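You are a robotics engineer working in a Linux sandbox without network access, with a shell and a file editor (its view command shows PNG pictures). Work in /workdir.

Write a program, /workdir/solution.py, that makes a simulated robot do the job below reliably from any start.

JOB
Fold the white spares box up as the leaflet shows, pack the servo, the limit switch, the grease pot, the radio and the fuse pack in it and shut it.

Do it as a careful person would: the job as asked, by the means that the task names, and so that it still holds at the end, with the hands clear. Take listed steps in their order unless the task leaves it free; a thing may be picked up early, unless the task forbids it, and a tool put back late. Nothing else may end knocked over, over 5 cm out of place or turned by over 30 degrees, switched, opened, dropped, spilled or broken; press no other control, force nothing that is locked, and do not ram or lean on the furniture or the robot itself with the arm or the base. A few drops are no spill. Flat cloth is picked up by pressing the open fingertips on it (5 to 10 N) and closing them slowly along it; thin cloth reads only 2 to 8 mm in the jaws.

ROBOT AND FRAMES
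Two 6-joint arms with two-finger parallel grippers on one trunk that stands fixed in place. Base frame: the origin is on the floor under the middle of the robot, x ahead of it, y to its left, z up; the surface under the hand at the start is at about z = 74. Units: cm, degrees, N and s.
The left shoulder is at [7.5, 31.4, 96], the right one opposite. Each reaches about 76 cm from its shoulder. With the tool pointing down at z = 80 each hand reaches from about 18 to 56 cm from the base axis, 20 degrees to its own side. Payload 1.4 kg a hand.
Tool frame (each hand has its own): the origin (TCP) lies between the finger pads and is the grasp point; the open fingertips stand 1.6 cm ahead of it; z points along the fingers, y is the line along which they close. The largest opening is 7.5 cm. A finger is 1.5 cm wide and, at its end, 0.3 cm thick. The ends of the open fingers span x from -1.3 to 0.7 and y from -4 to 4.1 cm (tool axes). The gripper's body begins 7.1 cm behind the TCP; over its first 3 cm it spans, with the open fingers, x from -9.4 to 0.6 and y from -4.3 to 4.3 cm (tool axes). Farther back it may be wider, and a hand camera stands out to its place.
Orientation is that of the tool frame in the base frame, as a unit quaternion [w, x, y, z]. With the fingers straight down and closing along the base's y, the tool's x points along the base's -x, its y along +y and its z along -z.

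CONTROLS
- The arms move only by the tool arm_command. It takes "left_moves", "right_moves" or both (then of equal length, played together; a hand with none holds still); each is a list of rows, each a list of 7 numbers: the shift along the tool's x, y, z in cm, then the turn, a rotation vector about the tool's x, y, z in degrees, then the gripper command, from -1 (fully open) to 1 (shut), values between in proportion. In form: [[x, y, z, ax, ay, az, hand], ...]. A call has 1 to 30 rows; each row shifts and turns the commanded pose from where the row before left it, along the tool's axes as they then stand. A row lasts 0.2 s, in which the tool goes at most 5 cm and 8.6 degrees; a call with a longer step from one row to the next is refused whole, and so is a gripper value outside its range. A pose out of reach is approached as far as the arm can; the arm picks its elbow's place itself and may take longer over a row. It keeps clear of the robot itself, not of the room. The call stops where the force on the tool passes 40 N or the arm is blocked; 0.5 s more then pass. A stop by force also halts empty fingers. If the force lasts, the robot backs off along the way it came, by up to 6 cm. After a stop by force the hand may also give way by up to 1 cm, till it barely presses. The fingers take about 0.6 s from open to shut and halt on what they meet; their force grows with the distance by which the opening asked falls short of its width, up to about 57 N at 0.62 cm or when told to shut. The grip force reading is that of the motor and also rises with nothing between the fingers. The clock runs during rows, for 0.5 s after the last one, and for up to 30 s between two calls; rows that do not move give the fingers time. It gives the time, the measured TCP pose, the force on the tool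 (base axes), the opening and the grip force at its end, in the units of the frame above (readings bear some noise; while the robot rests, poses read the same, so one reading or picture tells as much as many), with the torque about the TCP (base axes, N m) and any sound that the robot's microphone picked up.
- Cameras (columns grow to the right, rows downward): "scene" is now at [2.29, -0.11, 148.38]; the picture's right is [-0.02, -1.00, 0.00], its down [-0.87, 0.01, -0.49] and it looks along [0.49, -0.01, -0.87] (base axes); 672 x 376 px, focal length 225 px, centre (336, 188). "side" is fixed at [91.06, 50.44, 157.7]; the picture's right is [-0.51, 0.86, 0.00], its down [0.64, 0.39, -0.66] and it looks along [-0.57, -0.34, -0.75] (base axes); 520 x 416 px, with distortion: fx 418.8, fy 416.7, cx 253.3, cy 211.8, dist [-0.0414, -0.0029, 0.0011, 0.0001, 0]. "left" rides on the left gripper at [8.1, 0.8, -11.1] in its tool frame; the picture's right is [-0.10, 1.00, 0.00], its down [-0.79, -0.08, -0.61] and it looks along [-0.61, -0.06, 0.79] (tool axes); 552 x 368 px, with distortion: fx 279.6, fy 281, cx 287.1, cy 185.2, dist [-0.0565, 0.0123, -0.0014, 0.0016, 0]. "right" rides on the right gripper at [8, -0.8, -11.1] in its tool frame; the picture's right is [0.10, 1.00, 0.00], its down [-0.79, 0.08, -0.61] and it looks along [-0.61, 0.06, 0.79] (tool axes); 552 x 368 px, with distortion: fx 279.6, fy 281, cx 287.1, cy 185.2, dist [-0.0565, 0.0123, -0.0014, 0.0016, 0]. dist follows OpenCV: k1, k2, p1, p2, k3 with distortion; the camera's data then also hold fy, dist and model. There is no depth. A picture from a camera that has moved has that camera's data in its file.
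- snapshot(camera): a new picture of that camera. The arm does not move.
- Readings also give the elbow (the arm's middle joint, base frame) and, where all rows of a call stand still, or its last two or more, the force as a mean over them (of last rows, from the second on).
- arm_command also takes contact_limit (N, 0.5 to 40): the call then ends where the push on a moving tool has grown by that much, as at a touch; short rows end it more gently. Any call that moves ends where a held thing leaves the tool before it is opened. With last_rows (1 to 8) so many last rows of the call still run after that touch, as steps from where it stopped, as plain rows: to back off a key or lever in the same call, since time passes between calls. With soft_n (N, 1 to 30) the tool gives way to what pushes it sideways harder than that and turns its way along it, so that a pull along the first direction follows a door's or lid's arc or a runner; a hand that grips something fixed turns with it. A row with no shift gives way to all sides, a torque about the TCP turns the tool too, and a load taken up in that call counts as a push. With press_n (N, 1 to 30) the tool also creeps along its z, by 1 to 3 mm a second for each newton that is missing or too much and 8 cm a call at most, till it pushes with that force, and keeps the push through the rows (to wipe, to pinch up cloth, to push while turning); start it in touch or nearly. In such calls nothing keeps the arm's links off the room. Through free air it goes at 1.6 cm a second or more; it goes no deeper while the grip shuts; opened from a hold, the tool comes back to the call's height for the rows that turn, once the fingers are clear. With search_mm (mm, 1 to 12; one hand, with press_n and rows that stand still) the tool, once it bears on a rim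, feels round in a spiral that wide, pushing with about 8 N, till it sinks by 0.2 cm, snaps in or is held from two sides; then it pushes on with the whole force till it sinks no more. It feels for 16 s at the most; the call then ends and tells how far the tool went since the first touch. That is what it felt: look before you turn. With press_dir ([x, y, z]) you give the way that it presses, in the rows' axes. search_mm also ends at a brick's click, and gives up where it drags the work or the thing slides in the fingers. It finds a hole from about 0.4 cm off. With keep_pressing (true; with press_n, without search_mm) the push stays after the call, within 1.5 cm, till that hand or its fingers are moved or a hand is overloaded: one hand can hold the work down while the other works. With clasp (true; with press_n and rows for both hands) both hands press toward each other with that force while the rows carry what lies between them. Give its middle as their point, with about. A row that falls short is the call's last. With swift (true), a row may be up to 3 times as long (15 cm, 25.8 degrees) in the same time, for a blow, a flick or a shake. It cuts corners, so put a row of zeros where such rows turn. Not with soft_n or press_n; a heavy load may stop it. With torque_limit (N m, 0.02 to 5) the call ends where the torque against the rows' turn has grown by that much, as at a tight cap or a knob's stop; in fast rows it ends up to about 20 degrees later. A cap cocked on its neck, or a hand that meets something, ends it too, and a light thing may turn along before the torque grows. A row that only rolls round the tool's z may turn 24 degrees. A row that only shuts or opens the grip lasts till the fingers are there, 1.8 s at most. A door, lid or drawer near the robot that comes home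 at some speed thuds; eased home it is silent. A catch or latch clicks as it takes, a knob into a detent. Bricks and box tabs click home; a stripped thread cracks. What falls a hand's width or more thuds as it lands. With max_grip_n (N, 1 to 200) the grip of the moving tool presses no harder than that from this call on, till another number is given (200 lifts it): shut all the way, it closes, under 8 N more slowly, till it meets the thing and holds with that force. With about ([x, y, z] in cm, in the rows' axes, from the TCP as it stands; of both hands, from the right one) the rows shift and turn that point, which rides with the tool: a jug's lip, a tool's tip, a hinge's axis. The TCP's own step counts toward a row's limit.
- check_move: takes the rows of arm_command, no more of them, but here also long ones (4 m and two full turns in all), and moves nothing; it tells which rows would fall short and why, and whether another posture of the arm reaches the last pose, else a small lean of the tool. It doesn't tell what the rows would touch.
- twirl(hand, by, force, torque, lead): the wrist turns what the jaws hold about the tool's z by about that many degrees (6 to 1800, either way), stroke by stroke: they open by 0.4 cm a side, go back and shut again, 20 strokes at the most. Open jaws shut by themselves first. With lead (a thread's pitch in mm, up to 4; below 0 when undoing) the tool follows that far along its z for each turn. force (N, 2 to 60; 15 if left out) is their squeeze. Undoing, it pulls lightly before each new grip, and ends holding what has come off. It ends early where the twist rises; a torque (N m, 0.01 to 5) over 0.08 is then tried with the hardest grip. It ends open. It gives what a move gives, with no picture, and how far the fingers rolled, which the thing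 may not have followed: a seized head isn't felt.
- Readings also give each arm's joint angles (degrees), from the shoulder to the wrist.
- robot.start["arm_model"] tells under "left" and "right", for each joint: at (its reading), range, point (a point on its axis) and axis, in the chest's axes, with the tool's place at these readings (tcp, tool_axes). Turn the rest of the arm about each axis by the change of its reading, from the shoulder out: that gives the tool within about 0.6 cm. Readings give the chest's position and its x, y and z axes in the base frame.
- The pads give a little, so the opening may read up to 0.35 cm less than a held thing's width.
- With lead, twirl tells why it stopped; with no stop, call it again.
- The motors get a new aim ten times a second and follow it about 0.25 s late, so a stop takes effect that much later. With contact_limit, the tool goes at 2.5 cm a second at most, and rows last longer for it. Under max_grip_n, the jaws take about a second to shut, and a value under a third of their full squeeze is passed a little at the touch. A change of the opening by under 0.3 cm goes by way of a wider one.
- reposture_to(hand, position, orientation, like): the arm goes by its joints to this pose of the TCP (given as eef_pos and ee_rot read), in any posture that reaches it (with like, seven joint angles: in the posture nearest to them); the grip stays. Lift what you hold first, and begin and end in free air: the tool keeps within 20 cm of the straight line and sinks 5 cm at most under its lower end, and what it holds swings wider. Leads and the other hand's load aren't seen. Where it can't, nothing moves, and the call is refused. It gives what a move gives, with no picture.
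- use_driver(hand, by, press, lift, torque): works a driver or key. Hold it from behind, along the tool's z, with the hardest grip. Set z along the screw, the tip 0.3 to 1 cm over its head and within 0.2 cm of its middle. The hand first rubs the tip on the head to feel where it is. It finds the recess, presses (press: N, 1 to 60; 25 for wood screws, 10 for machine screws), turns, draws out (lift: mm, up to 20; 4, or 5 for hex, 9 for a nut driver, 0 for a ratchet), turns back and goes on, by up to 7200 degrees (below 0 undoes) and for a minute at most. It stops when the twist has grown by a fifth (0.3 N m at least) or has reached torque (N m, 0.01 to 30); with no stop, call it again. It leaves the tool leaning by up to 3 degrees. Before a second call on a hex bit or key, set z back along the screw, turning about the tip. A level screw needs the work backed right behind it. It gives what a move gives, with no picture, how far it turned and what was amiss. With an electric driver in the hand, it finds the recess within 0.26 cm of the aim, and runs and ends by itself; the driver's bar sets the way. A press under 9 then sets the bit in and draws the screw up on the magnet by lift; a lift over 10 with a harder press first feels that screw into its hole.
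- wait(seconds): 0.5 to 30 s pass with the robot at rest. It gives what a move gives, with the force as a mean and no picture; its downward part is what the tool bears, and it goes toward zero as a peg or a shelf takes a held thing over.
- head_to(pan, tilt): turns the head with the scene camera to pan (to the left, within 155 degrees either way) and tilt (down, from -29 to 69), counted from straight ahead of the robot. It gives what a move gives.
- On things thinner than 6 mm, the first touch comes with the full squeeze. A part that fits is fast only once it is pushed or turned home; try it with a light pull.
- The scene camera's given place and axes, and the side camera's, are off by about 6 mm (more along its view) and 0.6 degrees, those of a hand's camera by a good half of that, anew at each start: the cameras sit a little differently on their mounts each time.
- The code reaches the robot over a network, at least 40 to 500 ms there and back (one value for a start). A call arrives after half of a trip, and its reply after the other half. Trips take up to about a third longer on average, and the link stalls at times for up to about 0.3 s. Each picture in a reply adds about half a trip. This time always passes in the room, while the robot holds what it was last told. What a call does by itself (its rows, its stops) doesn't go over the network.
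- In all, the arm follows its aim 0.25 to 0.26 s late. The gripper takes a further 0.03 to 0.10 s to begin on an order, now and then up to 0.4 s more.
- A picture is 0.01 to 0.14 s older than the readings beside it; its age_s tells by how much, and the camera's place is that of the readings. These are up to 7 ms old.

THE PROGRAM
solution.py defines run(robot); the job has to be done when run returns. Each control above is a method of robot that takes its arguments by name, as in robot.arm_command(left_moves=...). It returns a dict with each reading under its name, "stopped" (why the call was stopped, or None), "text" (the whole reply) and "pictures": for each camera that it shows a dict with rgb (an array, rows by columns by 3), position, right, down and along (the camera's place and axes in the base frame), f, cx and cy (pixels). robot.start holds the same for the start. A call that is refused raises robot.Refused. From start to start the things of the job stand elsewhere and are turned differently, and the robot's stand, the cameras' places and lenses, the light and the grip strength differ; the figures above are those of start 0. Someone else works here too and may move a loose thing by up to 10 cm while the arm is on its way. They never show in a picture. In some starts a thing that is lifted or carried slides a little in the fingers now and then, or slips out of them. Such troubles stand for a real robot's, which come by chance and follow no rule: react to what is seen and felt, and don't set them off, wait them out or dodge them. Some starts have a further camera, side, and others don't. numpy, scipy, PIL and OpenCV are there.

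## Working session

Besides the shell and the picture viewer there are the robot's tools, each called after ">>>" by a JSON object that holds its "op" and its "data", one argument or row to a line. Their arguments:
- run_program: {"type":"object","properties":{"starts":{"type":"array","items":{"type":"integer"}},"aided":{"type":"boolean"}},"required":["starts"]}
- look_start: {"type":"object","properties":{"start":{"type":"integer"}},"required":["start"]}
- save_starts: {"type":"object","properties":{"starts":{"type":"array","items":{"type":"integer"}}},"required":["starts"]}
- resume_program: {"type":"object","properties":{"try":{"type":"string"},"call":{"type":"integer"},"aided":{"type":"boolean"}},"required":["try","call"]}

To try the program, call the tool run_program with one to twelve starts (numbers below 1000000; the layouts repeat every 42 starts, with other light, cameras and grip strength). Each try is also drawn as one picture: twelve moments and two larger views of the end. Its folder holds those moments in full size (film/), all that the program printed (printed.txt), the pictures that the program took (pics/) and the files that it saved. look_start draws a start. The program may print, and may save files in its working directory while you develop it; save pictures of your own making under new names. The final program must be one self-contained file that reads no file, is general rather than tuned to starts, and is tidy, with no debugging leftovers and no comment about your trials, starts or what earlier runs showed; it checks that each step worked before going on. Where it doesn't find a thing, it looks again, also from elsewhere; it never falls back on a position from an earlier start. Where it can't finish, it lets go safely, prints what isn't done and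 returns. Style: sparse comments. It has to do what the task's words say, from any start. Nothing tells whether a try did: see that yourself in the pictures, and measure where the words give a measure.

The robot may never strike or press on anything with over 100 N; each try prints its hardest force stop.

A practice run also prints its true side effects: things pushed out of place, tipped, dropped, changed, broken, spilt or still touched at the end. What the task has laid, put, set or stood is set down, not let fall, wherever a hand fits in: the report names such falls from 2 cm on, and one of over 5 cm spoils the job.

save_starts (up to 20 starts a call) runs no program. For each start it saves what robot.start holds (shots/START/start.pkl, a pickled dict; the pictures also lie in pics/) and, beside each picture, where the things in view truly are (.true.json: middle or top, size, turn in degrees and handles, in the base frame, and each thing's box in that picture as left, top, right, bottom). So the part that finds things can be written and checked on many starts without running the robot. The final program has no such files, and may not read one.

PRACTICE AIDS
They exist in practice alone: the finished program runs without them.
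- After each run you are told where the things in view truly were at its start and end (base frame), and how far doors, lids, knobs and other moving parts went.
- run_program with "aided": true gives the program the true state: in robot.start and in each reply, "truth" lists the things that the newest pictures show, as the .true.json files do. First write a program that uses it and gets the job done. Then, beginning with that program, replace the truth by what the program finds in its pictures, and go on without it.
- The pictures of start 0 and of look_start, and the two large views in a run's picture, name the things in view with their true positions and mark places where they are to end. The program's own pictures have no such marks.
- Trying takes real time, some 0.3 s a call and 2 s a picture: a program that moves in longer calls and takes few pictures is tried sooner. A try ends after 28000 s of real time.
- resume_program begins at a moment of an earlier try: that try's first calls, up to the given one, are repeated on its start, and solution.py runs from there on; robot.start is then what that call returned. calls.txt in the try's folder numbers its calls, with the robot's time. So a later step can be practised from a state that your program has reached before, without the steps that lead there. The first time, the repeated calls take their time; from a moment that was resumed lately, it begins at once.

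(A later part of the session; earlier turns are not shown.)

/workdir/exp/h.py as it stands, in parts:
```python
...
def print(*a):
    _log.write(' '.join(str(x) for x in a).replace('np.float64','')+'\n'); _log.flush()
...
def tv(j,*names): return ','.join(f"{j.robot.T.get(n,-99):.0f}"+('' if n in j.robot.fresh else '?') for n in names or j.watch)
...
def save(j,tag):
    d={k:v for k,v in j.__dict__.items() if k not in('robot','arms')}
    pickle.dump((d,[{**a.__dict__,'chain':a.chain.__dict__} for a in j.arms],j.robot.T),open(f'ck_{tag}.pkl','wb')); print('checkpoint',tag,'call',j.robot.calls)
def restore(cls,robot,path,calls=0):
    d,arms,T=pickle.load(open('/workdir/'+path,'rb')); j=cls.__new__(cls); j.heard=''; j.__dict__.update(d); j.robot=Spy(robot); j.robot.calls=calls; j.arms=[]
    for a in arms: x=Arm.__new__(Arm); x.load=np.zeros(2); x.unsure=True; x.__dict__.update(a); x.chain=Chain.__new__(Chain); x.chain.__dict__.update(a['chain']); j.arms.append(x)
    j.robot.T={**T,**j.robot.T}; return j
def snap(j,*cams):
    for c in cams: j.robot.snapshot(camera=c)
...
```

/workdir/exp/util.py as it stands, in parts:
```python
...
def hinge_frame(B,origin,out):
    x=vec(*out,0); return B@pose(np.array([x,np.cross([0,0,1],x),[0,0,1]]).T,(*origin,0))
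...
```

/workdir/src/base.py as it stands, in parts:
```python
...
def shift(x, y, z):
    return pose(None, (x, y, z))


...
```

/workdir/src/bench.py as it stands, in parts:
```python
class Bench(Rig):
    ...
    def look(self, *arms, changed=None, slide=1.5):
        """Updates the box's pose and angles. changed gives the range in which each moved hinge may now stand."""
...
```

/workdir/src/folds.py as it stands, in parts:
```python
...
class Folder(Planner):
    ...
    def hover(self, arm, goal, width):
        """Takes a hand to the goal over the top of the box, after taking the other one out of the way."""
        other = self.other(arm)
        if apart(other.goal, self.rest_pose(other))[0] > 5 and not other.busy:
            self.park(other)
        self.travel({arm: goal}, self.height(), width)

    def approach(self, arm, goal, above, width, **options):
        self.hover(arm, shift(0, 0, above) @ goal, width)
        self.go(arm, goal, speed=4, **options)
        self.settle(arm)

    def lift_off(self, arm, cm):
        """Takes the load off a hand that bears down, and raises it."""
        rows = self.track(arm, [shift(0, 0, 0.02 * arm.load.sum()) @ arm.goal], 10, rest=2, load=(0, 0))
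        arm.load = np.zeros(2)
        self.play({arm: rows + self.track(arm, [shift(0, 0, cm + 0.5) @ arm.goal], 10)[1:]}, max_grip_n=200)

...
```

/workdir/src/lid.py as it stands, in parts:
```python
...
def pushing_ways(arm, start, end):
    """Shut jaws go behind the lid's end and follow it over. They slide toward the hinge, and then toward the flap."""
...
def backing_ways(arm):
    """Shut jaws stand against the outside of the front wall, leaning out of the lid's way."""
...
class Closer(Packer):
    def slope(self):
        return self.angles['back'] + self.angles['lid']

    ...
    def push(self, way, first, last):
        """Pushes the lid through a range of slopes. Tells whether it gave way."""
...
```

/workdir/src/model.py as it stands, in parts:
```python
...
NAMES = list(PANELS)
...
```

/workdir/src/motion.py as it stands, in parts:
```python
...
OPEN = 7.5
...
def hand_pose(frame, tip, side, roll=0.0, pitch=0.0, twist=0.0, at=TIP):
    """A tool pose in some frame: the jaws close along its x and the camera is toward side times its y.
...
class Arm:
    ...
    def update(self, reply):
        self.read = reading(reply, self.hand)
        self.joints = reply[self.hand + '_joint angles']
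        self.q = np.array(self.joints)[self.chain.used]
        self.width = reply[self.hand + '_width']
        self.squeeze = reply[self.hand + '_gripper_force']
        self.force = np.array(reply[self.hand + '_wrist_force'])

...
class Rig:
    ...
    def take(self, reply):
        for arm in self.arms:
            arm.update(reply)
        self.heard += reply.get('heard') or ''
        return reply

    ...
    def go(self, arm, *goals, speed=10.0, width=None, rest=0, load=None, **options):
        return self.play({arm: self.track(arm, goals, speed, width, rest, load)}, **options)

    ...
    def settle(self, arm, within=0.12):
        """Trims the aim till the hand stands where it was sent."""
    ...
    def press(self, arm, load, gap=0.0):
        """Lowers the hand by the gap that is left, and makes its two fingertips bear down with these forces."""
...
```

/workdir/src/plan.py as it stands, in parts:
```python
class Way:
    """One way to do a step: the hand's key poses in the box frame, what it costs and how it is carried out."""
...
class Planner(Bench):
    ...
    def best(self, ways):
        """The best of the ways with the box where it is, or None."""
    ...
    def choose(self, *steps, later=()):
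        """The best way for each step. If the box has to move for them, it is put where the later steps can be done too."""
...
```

```bash
cd /workdir; ls -d runs/04[6-9]* runs/05[0-3]*; for r in 049 051; do echo == $r; cut -c1-220 runs/${r}_start13/log.txt | tail -25; sed -n '/^def run/,$p' runs/${r}_start13/solution.py | tail -32; done; sed -n '/^def run/,$p' runs/050_start13/solution.py | tail -22;  sed -n '/^def run/,$p' runs/052_start13/solution.py | tail -12; head -20 runs/053_start13/log.txt | cut -c1-200
```

```text
runs/046_start13
runs/047_start13
runs/048_start13
runs/049_start13
runs/050_start13
runs/051_start13
runs/052_start13
runs/053_start13
== 049
90 86,27,66,96,79/1/4.89/1 [ 0.19  3.46 -3.97  6.02] [ 5.61 -2.87  1.2 ] None
110 90,21,78,95,80/1/4.17/3 [ 0.12  3.66 -3.81  5.05] [ 5.52 -2.69  3.1 ] None
125 90,21,92,91,82/5/3.44/5 [ 0.04  3.7  -3.35  4.28] [ 6.18 -1.8   5.3 ] None
140 89,23,101,90,83/6/2.81/17 [ 0.11  3.35 -2.64  3.89] [ 5.94  0.66 16.9 ] None
155 89,28,109,90,84/24/2.25/17 [ 0.09  3.25 -2.14  3.53] [ 8.04  2.06 17.2 ] None
170 90,36,112,90,85/39/1.81/12 [ 0.04  3.31 -1.77  3.29] [ 7.06  1.56 12.4 ] None
   !! 457 stopped in row 1 (right hand): the held thing left the tool; the commanded pose is now the measured one []
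near 90,52,119,90,88/2/1.22/-0 [ 0.1   2.75 -1.12  2.77] [ 4.08 -1.85 -0.1 ] None
pitched 90,52,120,90,88/4/1.19/-0 [ 0.3   3.91 -0.89  3.9 ] [ 4.13 -3.28 -0.4 ] None
3.3 90,52,120,90,88/3/1.18/2 [ 0.33  3.74 -0.85  3.73] [ 4.54 -4.31  2.1 ] None
3.0 90,52,120,90,88/3/1.18/4 [ 0.35  3.5  -0.83  3.49] [0.09 0.05 3.8 ] None
2.7 90,52,120,90,88/3/1.17/2 [ 0.41  3.22 -0.76  3.2 ] [ 2.6  -1.82  2.3 ] None
2.4 90,52,120,90,88/3/1.17/6 [ 0.46  3.02 -0.71  3.  ] [ 2.16 -2.27  6.1 ] None
2.1 90,53,120,90,88/3/1.17/12 [ 0.45  2.95 -0.72  2.93] [ 5.76 -5.15 11.6 ] None
1.8 90,54,119,90,88/3/1.18/15 [ 0.45  2.91 -0.73  2.88] [-2.25  1.78 14.8 ] None
1.5 90,55,118,90,88/3/1.18/18 [ 0.46  2.86 -0.72  2.83] [ 2.92 -1.55 18.1 ] None
1.2 90,58,115,90,88/4/1.19/23 [ 0.43  2.75 -0.76  2.72] [ 1.3  -0.57 22.7 ] None
0.9 90,63,111,90,88/5/1.19/25 [ 0.58  2.65 -0.61  2.62] [ 1.3  -0.13 25.1 ] None
0.6 90,69,106,90,88/4/1.17/28 [ 0.6   2.53 -0.57  2.5 ] [ 1.12  0.45 27.8 ] None
0.3 90,69,105,90,88/4/1.17/28 [ 0.73  2.3  -0.44  2.26] [ 1.97 -1.02 28.5 ] None
0.0 90,69,105,90,88/4/1.17/32 [ 0.74  2.18 -0.43  2.14] [-0.41  0.58 31.7 ] None
shut 90,69,106,90,88/19/1.10/32 [ 0.76  2.17 -0.34  2.13] [ 3.59 -2.66 32.3 ] None
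open 90,63,104,90,88/0/2.52/2 [ 1.4   3.17 -1.12  3.09] [-1.02 -0.63  2.  ] None
up 83,41,82,90,86/1/2.54/-3 [ 0.76  5.89 -1.77  5.89] [ 0.62  0.76 -3.  ] None
checkpoint seated call 485
    j.angles.update(front=T['front'],roll=T['roll'])
    H=j.B@hinge_frame('front')
    j.release(Hd)
    hs=[Way(p/12,[hand_pose(hinge_frame('front'),(-24,0,CARD),s,15,p)],0.0,only=Hd) for s in (1,-1) for p in (0,14)]
    W.busy=True; j.hold_down(j.best(hs))
    rooms={s:W.room(np.array([hand_pose(H,(-.35,5*s,2),s,0,p) for p in (0,-20,-30)])) for s in (1,-1)}; print(rooms)
    side=max(rooms,key=lambda s:rooms[s].min())
    def P(a,b,p=0): return jaw_pose(H,a,b,5*side,side,p)
    def log(tag): print(tag,j.note(W),apply(inv(H)@W.now,TIP+np.outer((1,-1),(0,side*W.width/2,0)))[:,[0,2]].ravel(),W.force@H[:3,:3],j.robot.last.get('heard'))
    T0,w=P((0.5,7.0),(4.8,2.3)); j.approach(W,T0,3,w); log('start')
    j.go(W,P((-2.2,6.9),(1.5,2.6)),speed=3); log('half')
    j.go(W,P((-2.4,6.7),(0.8,3.0)),speed=3); j.settle(W); log('in')
    if W.force[2]>12: return
    for a in (90,110,125,140,155,170):
        tip=(-0.2-3.3*sin(a),5.4+3.3*cos(a)); out=(0.6 if a<120 else 0.35,min(3.0,max(tip[1]-0.5,2.2)))
        if j.go(W,P(tip,out),speed=3): break
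        log(a)
    j.go(W,P((-0.9,2.6),(0.2,2.6)),speed=2); j.settle(W); log('near')
    snap(j,Hd.hand,'side')
    j.go(W,P((-0.9,3.6),(0.2,3.6),-30),speed=5); j.settle(W); log('pitched')
    snap(j,Hd.hand,'side')
    z=3.6
    while z>0.3 and W.force[2]<30:
        z-=0.3
        if j.go(W,P((-0.9,z),(0.2,z),-30),speed=2): break
        log('%.1f'%z)
    snap(j,Hd.hand,'side')
    j.jaws(W,0,rest=5,max_grip_n=15); log('shut')
    j.jaws(W,2.5,rest=4); log('open')
    j.go(W,shift(0,0,6)@W.goal); log('up')
    snap(j,Hd.hand,W.hand,'side')
    save(j,'seated')
== 051
aim-read left [0.25 0.27]
aim-read right [0.31 1.55]
STOP Trouble the box was not made out
def run(robot):
    j=restore(Folder,robot,'runs/050_start13/ck_seated.pkl',484); L,R=j.arms
    for a in j.arms: a.update(j.robot.last)
    j.release(L); R.busy=False; j.angles.update(front=90,roll=180); j.park()
    sync(j)
    snap(j,'side')
    todo=['wing+','wing-','flap']
    for n in todo:
        j.watch=(n,'lid','back'); j.raise_flap(n,160,84)
        save(j,n)
    j.park(); j.look(); snap(j,'side'); save(j,'flaps')
    j.go(W,P((-2.2,6.9),(1.5,2.6)),speed=3); log('half')
    j.go(W,P((-2.4,6.7),(0.8,3.0)),speed=3); j.settle(W); log('in')
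    if W.force[2]>12: return
    for a in (90,110,125,140,155,170):
        tip=(-0.2-3.3*sin(a),5.4+3.3*cos(a)); out=(0.6 if a<120 else 0.35,min(3.0,max(tip[1]-0.5,2.2)))
        if j.go(W,P(tip,out),speed=3): break
        log(a)
    j.go(W,P((-0.9,2.6),(0.2,2.6)),speed=2); j.settle(W); log('near')
    j.jaws(W,0,rest=5,max_grip_n=25); log('shut'); j.take(j.robot.wait(seconds=3)); log('waited')
    j.jaws(W,1.2,rest=3)
    j.go(W,P((-1.0,3.3),(0.2,3.3),-30),speed=5); j.settle(W); log('pitched')
    j.jaws(W,0,rest=6,max_grip_n=10); log('shut')
    for k in range(16):
        if W.force[2]<31: j.go(W,shift(0,0,-0.3)@W.goal,speed=2)
        else: j.take(j.robot.wait(seconds=3))
        log(k)
    snap(j,Hd.hand)
    j.go(W,shift(0,0,2)@W.goal); log('eased')
    j.jaws(W,2.5,rest=4); log('open')
    j.go(W,shift(0,0,7)@W.goal); log('up')
    snap(j,Hd.hand,W.hand,'side')
    save(j,'seated')
    for a in j.arms: a.update(j.robot.last)
    j.angles.update(front=52,roll=108); R.busy=False
    j.watch=('front','top','inner','front ear-','side-')
    ok=j.tuck_roll(j.best(tucking_ways(R)))
    j.release(L); j.angles.update(front=90,roll=180); j.park()
    if not ok: return
    j.look(); save(j,'front')
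    todo=['wing+','wing-','flap']
    for n in todo:
        j.watch=(n,'lid','back'); j.raise_flap(n,160,84)
        save(j,n)
    j.park(); j.look(); snap(j,'side'); save(j,'flaps')
   tuck 83,31,68,88,80/1/4.97/2 [-1.56 -4.59  5.  ] 0
   tuck 84,31,68,88,80/1/4.80/2 [-1.67 -4.51  4.93] 0
   tuck 85,31,68,90,80/1/4.64/1 [-1.77 -4.52  4.76] 0
   tuck 87,27,75,92,81/2/4.36/2 [-1.81 -4.52  4.54] 0
   tuck 86,29,77,90,81/0/4.17/2 [-1.71 -4.49  4.36] 0
   tuck 88,31,78,90,82/1/3.91/2 [-1.71 -4.48  4.3 ] 0
   tuck 90,31,84,92,82/1/3.38/4 [-1.64 -4.5   4.16] 0
   tuck 88,33,90,89,83/0/3.19/2 [-1.43 -4.48  3.9 ] 0
   tuck 88,34,95,89,84/2/2.89/5 [-1.32 -4.58  3.61] 0
   !! 502 stopped in row 1 (right hand): the held thing left the tool; the commanded pose is now the measured one []
   tuck 88,35,99,89,84/4/2.72/2 [-1.24 -4.56  3.47] 0
   tuck 89,38,105,89,85/6/2.32/12 [-1.06 -4.71  3.13] 0
   tuck 89,45,110,90,86/4/1.94/6 [-0.9  -4.78  2.78] 0
   tuck 90,50,113,90,87/7/1.57/7 [-0.71 -4.78  2.7 ] 0
   !! 506 stopped in row 2 (right hand): the held thing left the tool; the commanded pose is now the measured one []
   tuck 90,52,116,90,88/2/1.45/2 [-0.56 -4.8   2.65] 0
   tuck 90,53,120,90,88/3/1.15/0 [-0.48 -4.74  2.68] 0
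   shut 90,56,121,90,88/11/0.95/0 [-0.26 -4.69  3.35]
   ♪ 512 ['heard: click, click']
   pressed 90,80,101,90,88/11/0.94/26 [-0.08 -4.92  2.31] click, click time: 846.0
```

```bash
cd /workdir; tail -12 runs/051_start13/calls.txt; sed -n '478,520p' runs/053_start13/calls.txt | tr '\n' ';'; ls runs/051_start13/pics runs/050_start13/pics | tail -30; ls -la exp | tail -22 | cut -c25-; cat exp/e21.py | head -30
```

```text
479 799.1 s arm_command
480 802.1 s arm_command
481 804.0 s arm_command
482 804.1 s snapshot
483 804.3 s snapshot
484 804.4 s snapshot
485 806.3 s arm_command
486 810.8 s arm_command
487 811.0 s snapshot
488 811.1 s snapshot
489 811.3 s snapshot
490 811.5 s snapshot
478 798.5 s snapshot;479 799.4 s arm_command;480 802.0 s arm_command;481 803.4 s arm_command;482 803.5 s snapshot;483 803.7 s snapshot;484 804.4 s snapshot;485 806.1 s arm_command;486 807.9 s arm_command;487 809.2 s arm_command;488 810.6 s arm_command;489 814.3 s arm_command;490 815.1 s arm_command;491 815.9 s arm_command;492 816.7 s arm_command;493 818.0 s arm_command;494 819.6 s arm_command;495 820.6 s arm_command;496 822.1 s arm_command;497 823.7 s arm_command;498 824.7 s arm_command;499 825.7 s arm_command;500 827.0 s arm_command;501 828.4 s arm_command;502 829.7 s arm_command;503 830.8 s arm_command;504 832.4 s arm_command;505 833.4 s arm_command;506 834.6 s arm_command;507 835.5 s arm_command;508 836.9 s arm_command;509 837.7 s arm_command;510 838.5 s arm_command;511 840.6 s arm_command;512 846.0 s arm_command;513 848.7 s arm_command;514 850.2 s arm_command;515 852.0 s arm_command;516 856.5 s arm_command;517 857.7 s arm_command;518 857.8 s snapshot;519 862.5 s arm_command;520 863.9 s arm_command;t  543 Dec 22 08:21 e27.py
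t  298 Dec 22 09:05 e28.py
t  298 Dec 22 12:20 e29.py
t 2014 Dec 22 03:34 e3.py
t  648 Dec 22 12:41 e30.py
t 1580 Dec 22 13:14 e31.py
t 2394 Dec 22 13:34 e32.py
t 1177 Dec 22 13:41 e33.py
t  441 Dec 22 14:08 e34.py
t  986 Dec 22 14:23 e35.py
t 1696 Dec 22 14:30 e36.py
t 1776 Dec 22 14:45 e37.py
t 1587 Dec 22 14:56 e38.py
t 1337 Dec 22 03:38 e4.py
t 2171 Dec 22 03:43 e5.py
t 1906 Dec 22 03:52 e6.py
t 1778 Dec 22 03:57 e7.py
t 1488 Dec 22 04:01 e8.py
t 1354 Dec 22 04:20 e9.py
t 2535 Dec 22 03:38 flat.py
t 6732 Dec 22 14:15 h.py
t 2108 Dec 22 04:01 util.py
@guarded
def run(robot):
    j=restore(Folder,robot,'runs/041_start13/ck_lifted.pkl',381); L,R=j.arms
    sync(j)
    W=j.front_arm(); Hd=j.other(W)
    tuck=j.best(tucking_ways(W)); print(tuck.cost)
    j.watch=('front','top','inner','front ear-','front ear+','side-','side+')
    j.tuck_roll(tuck)
    j.release(Hd)
    j.park()
    snap(j,'scene','side')
    print(tv(j))
    save(j,'front')ls: cannot access 'runs/051_start13/pics': No such file or directory
ls: cannot access 'runs/050_start13/pics': No such file or directory
```

View /workdir/runs/051_start13/film.png

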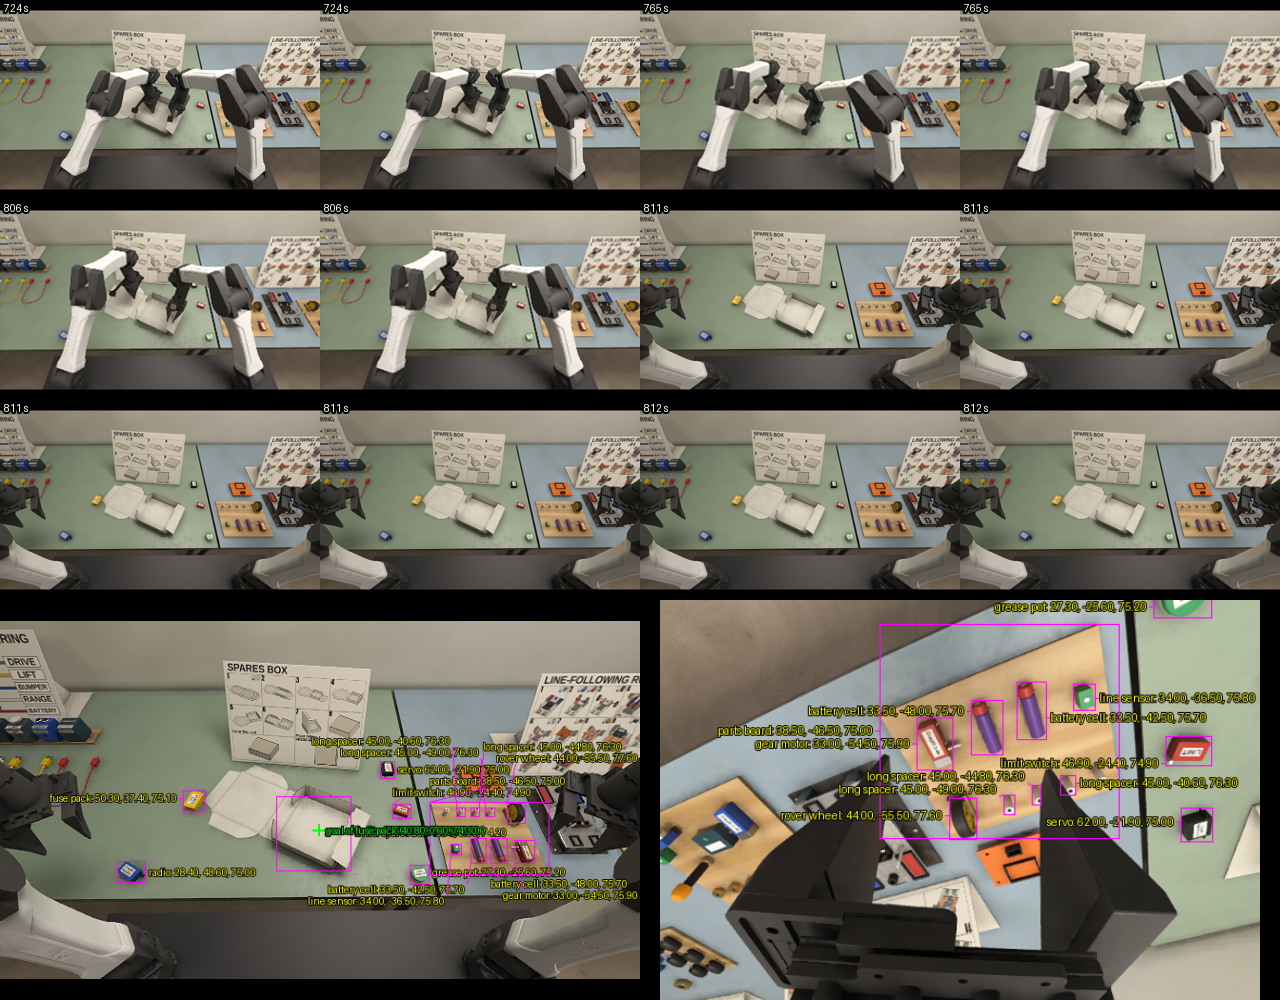

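```bash
cd /workdir; cat > exp/e39.py <<'EOF'
@guarded
def run(robot):
    j=restore(Closer,robot,'runs/068_start13/ck_raised.pkl',1056); L,R=j.arms
    for a in j.arms: a.update(j.robot.last)
    j.watch=('front','top','inner','back','lid','flap')
    H=hinge_frame('front')
    ws=[Way(abs(p)/12,[hand_pose(H,(-0.4,0,5.4),1,0,p,t),hand_pose(H,(-0.4,0,9),1,0,p,t)],OPEN,NAMES,only=R) for t in (90,-90) for p in (0,12)]
    w=j.best(ws); j.approach(R,j.B@w.poses[0],2,OPEN)
    for f in (5,10,15,16): j.press(R,(f,f),0.2*(f==5)); j.take(j.robot.wait(seconds=3))
    j.take(j.robot.wait(seconds=10))
    j.lift_off(R,6); j.look(R)
    way,st=j.choose(pushing_ways(L,j.slope()-2,180),backing_ways(R))
    j.hover(R,j.B@st.poses[2],0.0); j.go(R,j.B@st.poses[1],speed=6); j.settle(R,0.2); j.go(R,j.B@st.poses[0],speed=3); j.settle(R); R.busy=True
    first=0
    for last in (110,130,145,160):
        ok=j.push(way,first,last); snap(j,'right'); print(last,tv(j)); first=last
        if not ok: print('resists',last); return
    j.go(R,j.B@st.poses[1],j.B@shift(0,-5,2)@st.poses[2]); R.busy=False
    for last in (170,180):
        ok=j.push(way,first,last); snap(j,'right'); print(last,tv(j)); first=last
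        if not ok: print('resists',last); return
    j.press(L,(4,4),0.3); save(j,'pressed')
    j.take(j.robot.wait(seconds=10)); snap(j,'right')
    j.lift_off(L,1); snap(j,'side'); j.go(L,shift(0,0,3)@L.goal); snap(j,'side'); j.go(L,shift(0,0,6)@L.goal)
    j.take(j.robot.wait(seconds=10)); snap(j,'side','right'); print(tv(j))
EOF
./b2 exp/e39.py
```

```text
(no output)
```

>>> {"op": "resume_program", "data": {
  "try": "068_start13",
  "call": 1056,
  "aided": true
}}

```text
start 13: the program ran to its end; ended at 1879 s after 74 calls; force stops 0; side effects: spares lid is still touched; picture: runs/069_start13/film.png
truly, at the start (base frame, cm): white spares box middle [41.7, 1.5, 74.1], turned 18.0 degrees; servo middle [62.0, -21.9, 75.0], turned 0.0 degrees; white spares box inside top [41.7, 1.7, 74.3], turned 18.0 degrees; limit switch middle [46.9, -24.4, 74.9], turned -113.0 degrees; grease pot middle [27.3, -25.6, 75.2], turned -82.0 degrees; radio middle [28.4, 48.6, 75.0], turned -118.0 degrees; fuse pack middle [50.3, 37.4, 75.1], turned 163.0 degrees; white spares box left front ear middle [34.8, -13.0, 74.1], turned to -0.0 degrees (shut 90.0, open 0.0); white spares box wall top middle [46.1, -12.2, 74.1], turned to -0.0 degrees (shut 90.0, open 0.0); white spares box inner wall middle [47.0, -14.8, 74.1], turned to 0.0 degrees (shut 90.0, open 0.0); white spares box front wall middle [45.3, -9.5, 74.1], turned to -0.0 degrees (shut 90.0, open 0.0); white spares box left side middle [31.2, -1.8, 74.1], turned to 0.0 degrees (shut 90.0, open 0.0); line sensor middle [34.0, -36.5, 75.8], turned -90.0 degrees; long spacer middle [45.0, -36.4, 76.3], turned -90.0 degrees; white spares box lid flap middle [31.6, 33.3, 74.1], turned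 to 0.0 degrees (shut 90.0, open 0.0); white spares box right front ear middle [55.9, -6.3, 74.1], turned to -0.0 degrees (shut 90.0, open 0.0)
truly, at the end (base frame, cm): white spares box middle [35.4, 1.3, 74.1], turned -11.0 degrees; servo middle [39.5, -3.6, 75.3], turned -6.0 degrees; white spares box inside top [35.4, 1.5, 74.3], turned -11.0 degrees; limit switch middle [30.2, -2.0, 75.2], turned -100.0 degrees; grease pot middle [35.1, 1.9, 75.5], turned -169.0 degrees; radio middle [38.7, 6.0, 75.3], turned 170.0 degrees; fuse pack middle [31.5, 6.9, 75.4], turned 80.0 degrees; white spares box lid flap middle [34.3, -4.5, 85.6], turned to 102.7 degrees (shut 90.0, open 0.0); white spares box lid middle [35.8, 3.4, 83.3], turned to 66.9 degrees (shut 90.0, open 0.0); white spares box wall top middle [33.7, -7.4, 79.1], turned to 86.8 degrees (shut 90.0, open 0.0); white spares box front wall middle [33.6, -7.7, 76.6], turned to 89.4 degrees (shut 90.0, open 0.0); white spares box right lid wing middle [43.7, 0.6, 81.8], turned to 87.9 degrees (shut 90.0, open 0.0); white spares box inner wall middle [33.8, -7.0, 76.7], turned to 92.3 degrees (shut 90.0, open 0.0); white spares box left lid wing middle [27.8, 3.8, 81.8], turned to 96.3 degrees (shut 90.0, open 0.0); white spares box right side middle [43.9, -0.4, 76.6], turned to 89.5 degrees (shut 90.0, open 0.0); white spares box left side middle [26.9, 3.0, 76.6], turned to 89.5 degrees (shut 90.0, open 0.0)
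truly, parts that move: white spares box left front ear turns from 90 (shut) to 0 (open) degrees: -0 at the start, -0 to -0 on the way, -0 at the end; white spares box wall top turns from 90 (shut) to 0 (open) degrees: -0 at the start, -0 to 89 on the way, 86.8 at the end; white spares box inner wall turns from 90 (shut) to 0 (open) degrees: 0 at the start, 0 to 107.6 on the way, 92.3 at the end; white spares box front wall turns from 90 (shut) to 0 (open) degrees: -0 at the start, -0 to 90.5 on the way, 89.4 at the end; white spares box left side turns from 90 (shut) to 0 (open) degrees: 0 at the start, 0 to 89.6 on the way, 89.5 at the end; white spares box lid flap turns from 90 (shut) to 0 (open) degrees: 0 at the start, 0 to 103.1 on the way, 102.7 at the end; white spares box right front ear turns from 90 (shut) to 0 (open) degrees: -0 at the start, -0 to -0 on the way, -0 at the end; white spares box right side turns from 90 (shut) to 0 (open) degrees: 91.5 at the start, 88.6 to 91.6 on the way, 89.5 at the end
```

```bash
cd /workdir; ./lg; cut -c1-150 $(ls -d runs/* | tail -1)/trace.txt | sed 's/<module>//; s/<_run_code//' | awk 'NR<22 || NR>42'; ./show -q '[-9:]'
```

```text
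/workdir/runs/069_start13
   ♪ 1064 ['heard: click, click']
[1074 281r] look right  B=(34.6,1.4,-10.4) true(35.4,1.3,-11) back=42/40 lid=0/3? flap=104/103? wing+=101/99? wing-=93/96 share 0.74
110 89,87,92,40?,17,103
130 89,87,92,40?,34,103
145 89,87,92,40?,52,103
160 89,87,92,40?,64,103
170 89,87,92,40?,75,103
180 89,87,92,40?,84,103
checkpoint pressed call 1120
89,87,92,40?,67,103
1057 travel<hover           90,71,107,40,3?,103 |l p-17.9,44.2,22.59 e0.1,0.2,-0.4 w7.47 g0 F3,2,1 |r p-0.3,-8.9,7.72 e-0.3,-0.2,0.3 w7.46 g0 F-0,0,2 
1058 approach<      90,71,107,40,3?,103 |r p-0.3,-8.9,5.62 e-0.3,-0.1,0.2 w7.46 g0 F-1,-1,2 
1059 settle<approach        90,71,107,40,3,103? |r p-0.1,-8.7,5.41 e-0.1,0.0,0.0 w7.46 g0 F-4,-5,1 
1060 press<         90,71,107,40,3,103? |r p0.0,-8.8,5.18 e0.0,-0.0,0.1 w7.45 g0 F-5,-5,6 
1061 press<         90,77,102,40,3,103? |r p-0.1,-8.8,4.99 e-0.1,-0.0,0.0 w7.45 g0 F-2,-0,15 
1062 press<         90,78,101,40,3,103? |r p-0.1,-8.7,5.03 e-0.1,0.0,-0.1 w7.45 g0 F-3,-1,12 
1063      90,78,101,40,3,103? |r p-0.1,-8.7,5.03 e-0.1,0.0,-0.1 w7.45 g0 F-2,-1,11 
1064 press<         90,81,98,40,3,103? |r p-0.2,-8.8,4.86 e-0.2,-0.0,-0.1 w7.45 g0 F1,2,22 click, click
1065      90,81,98,40,3,103? |r p-0.2,-8.8,4.87 e-0.2,-0.0,-0.1 w7.45 g0 F-1,-1,24 
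1066 press<         90,86,94,40,3,103? |r p-0.4,-9.0,4.57 e-0.4,-0.2,-0.3 w7.45 g0 F-1,2,28 
1067      90,88,92,40,3,103? |r p-0.3,-9.0,4.56 e-0.3,-0.2,-0.3 w7.45 g0 F-1,2,28 
1068 press<         90,88,92,40,3,103? |r p-0.4,-9.0,4.45 e-0.4,-0.3,-0.4 w7.45 g0 F-1,1,28 
1069 press<         90,88,92,40,3,103? |r p-0.4,-9.1,4.29 e-0.4,-0.3,-0.4 w7.45 g0 F2,5,29 
1070      90,89,92,40,3,103? |r p-0.4,-9.1,4.28 e-0.4,-0.3,-0.4 w7.45 g0 F2,4,30 
1071      90,89,92,40,3,103? |r p-0.5,-9.1,4.27 e-0.5,-0.3,-0.4 w7.45 g0 F-0,3,30 
1072 lift_off<      89,88,92,40,3?,103? |r p0.3,-8.4,10.73 e0.3,0.4,-0.4 w7.46 g0 F0,0,-3 
1075 travel<hover           89,88,92,40,3?,103 |r p-0.3,-12.0,16.24 e-0.3,-0.5,-0.0 w0.03 g41 F-0,1,3 
1076 travel<hover           89,88,92,40,3?,103? |l p-17.8,44.3,22.63 e0.1,0.2,-0.4 w7.47 g0 F0,1,1 |r p-0.1,-11.8,7.73 e-0.1,-0.2,-0.1 w0.03 g41 F-0,1
1077      89,88,92,40,3?,103? |r p-0.2,-11.8,3.82 e-0.2,-0.2,0.0 w0.03 g41 F-0,1,4 
1078 settle<        89,88,92,40,3?,103? |r p0.0,-11.6,3.78 e0.0,-0.0,-0.0 w0.03 g41 F-3,-3,3 
1079      89,88,92,40,3?,103? |r p-0.2,-9.4,3.91 e-0.2,0.1,0.1 w0.03 g40 F-4,-2,3 
1103 push<          89,87,92,40?,46,103 |l p0.1,0.4,13.42 e0.1,0.3,0.2 w0.01 g40 F-6,6,-1 
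1104 push<          89,87,92,40?,52,103 |l p0.0,-0.7,12.60 e0.0,0.3,0.2 w0.01 g41 F-7,7,-1 
1106 push<          89,87,92,40?,58,103 |l p0.0,-1.6,11.68 e0.0,0.3,0.2 w0.01 g41 F-6,6,-0 
1107 push<          89,87,92,40?,64,103 |l p0.1,-2.7,10.66 e0.1,0.1,0.2 w0.01 g40 F-9,7,-0 
1109      89,87,92,40?,64,103 |r p0.8,-16.4,9.38 e0.8,0.1,-0.4 w0.03 g41 F0,1,-3 
1110 push<          89,87,92,40?,70,103 |l p0.1,-3.4,9.59 e0.1,0.2,0.3 w0.01 g40 F-8,6,-0 |r p0.5,-16.5,9.42 e0.5,0.0,-0.4 w0.03 g41 F1,0,-4 
1111 push<          89,87,92,40?,75,103 |l p0.2,-4.2,8.40 e0.2,0.1,0.3 w0.01 g40 F-7,6,1 
1113 push<          89,87,92,40?,81,103 |l p0.0,-4.6,7.01 e0.0,0.2,0.3 w0.01 g40 F-3,4,2 
1114 push<          89,87,92,40?,84,103 |l p-0.0,-4.8,6.19 e-0.0,0.3,0.9 w0.01 g40 F-3,6,10 
1116 press<         89,87,92,40?,84,103 |l p-0.0,-4.8,6.09 e-0.0,0.3,1.3 w0.01 g40 F-2,6,17 
1117 press<         89,87,92,40?,91,103 |l p0.0,-4.8,4.82 e0.0,0.3,-0.2 w0.01 g41 F1,1,3 
1118 press<         89,87,92,40?,91,103 |l p0.0,-4.9,4.62 e0.0,0.3,-0.1 w0.01 g40 F-0,-0,4 
1119 press<         89,87,92,40?,92,103 |l p0.0,-4.9,4.45 e0.0,0.3,-0.1 w0.01 g40 F-2,3,4 
1120 press<         89,87,92,40?,92,103 |l p0.0,-4.8,4.41 e0.0,0.3,-0.0 w0.01 g40 F-4,3,7 
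1121      89,87,92,40?,92,103 |l p0.0,-4.8,4.40 e0.0,0.3,-0.0 w0.01 g40 F-1,2,8 |r p0.5,-16.5,9.51 e0.5,0.1,-0.3 w0.03 g41 F3,1,-1 
1123 lift_off<      89,87,92,40?,92,103 |l p0.0,-4.9,4.56 e0.0,0.2,-0.0 w0.01 g40 F-0,2,-1 
1125      89,87,92,40?,85,103 |l p0.3,-5.2,7.20 e0.3,-0.1,-0.4 w0.01 g40 F1,0,-3 
1127      89,87,92,40?,68,103 |l p0.5,-5.2,13.28 e0.5,-0.0,-0.3 w0.01 g40 F2,-1,-3 
1128      89,87,92,40?,67,103 |l p0.2,-5.0,13.52 e0.2,0.2,-0.1 w0.01 g40 F3,-1,-2 
/workdir/runs/069_start13
```

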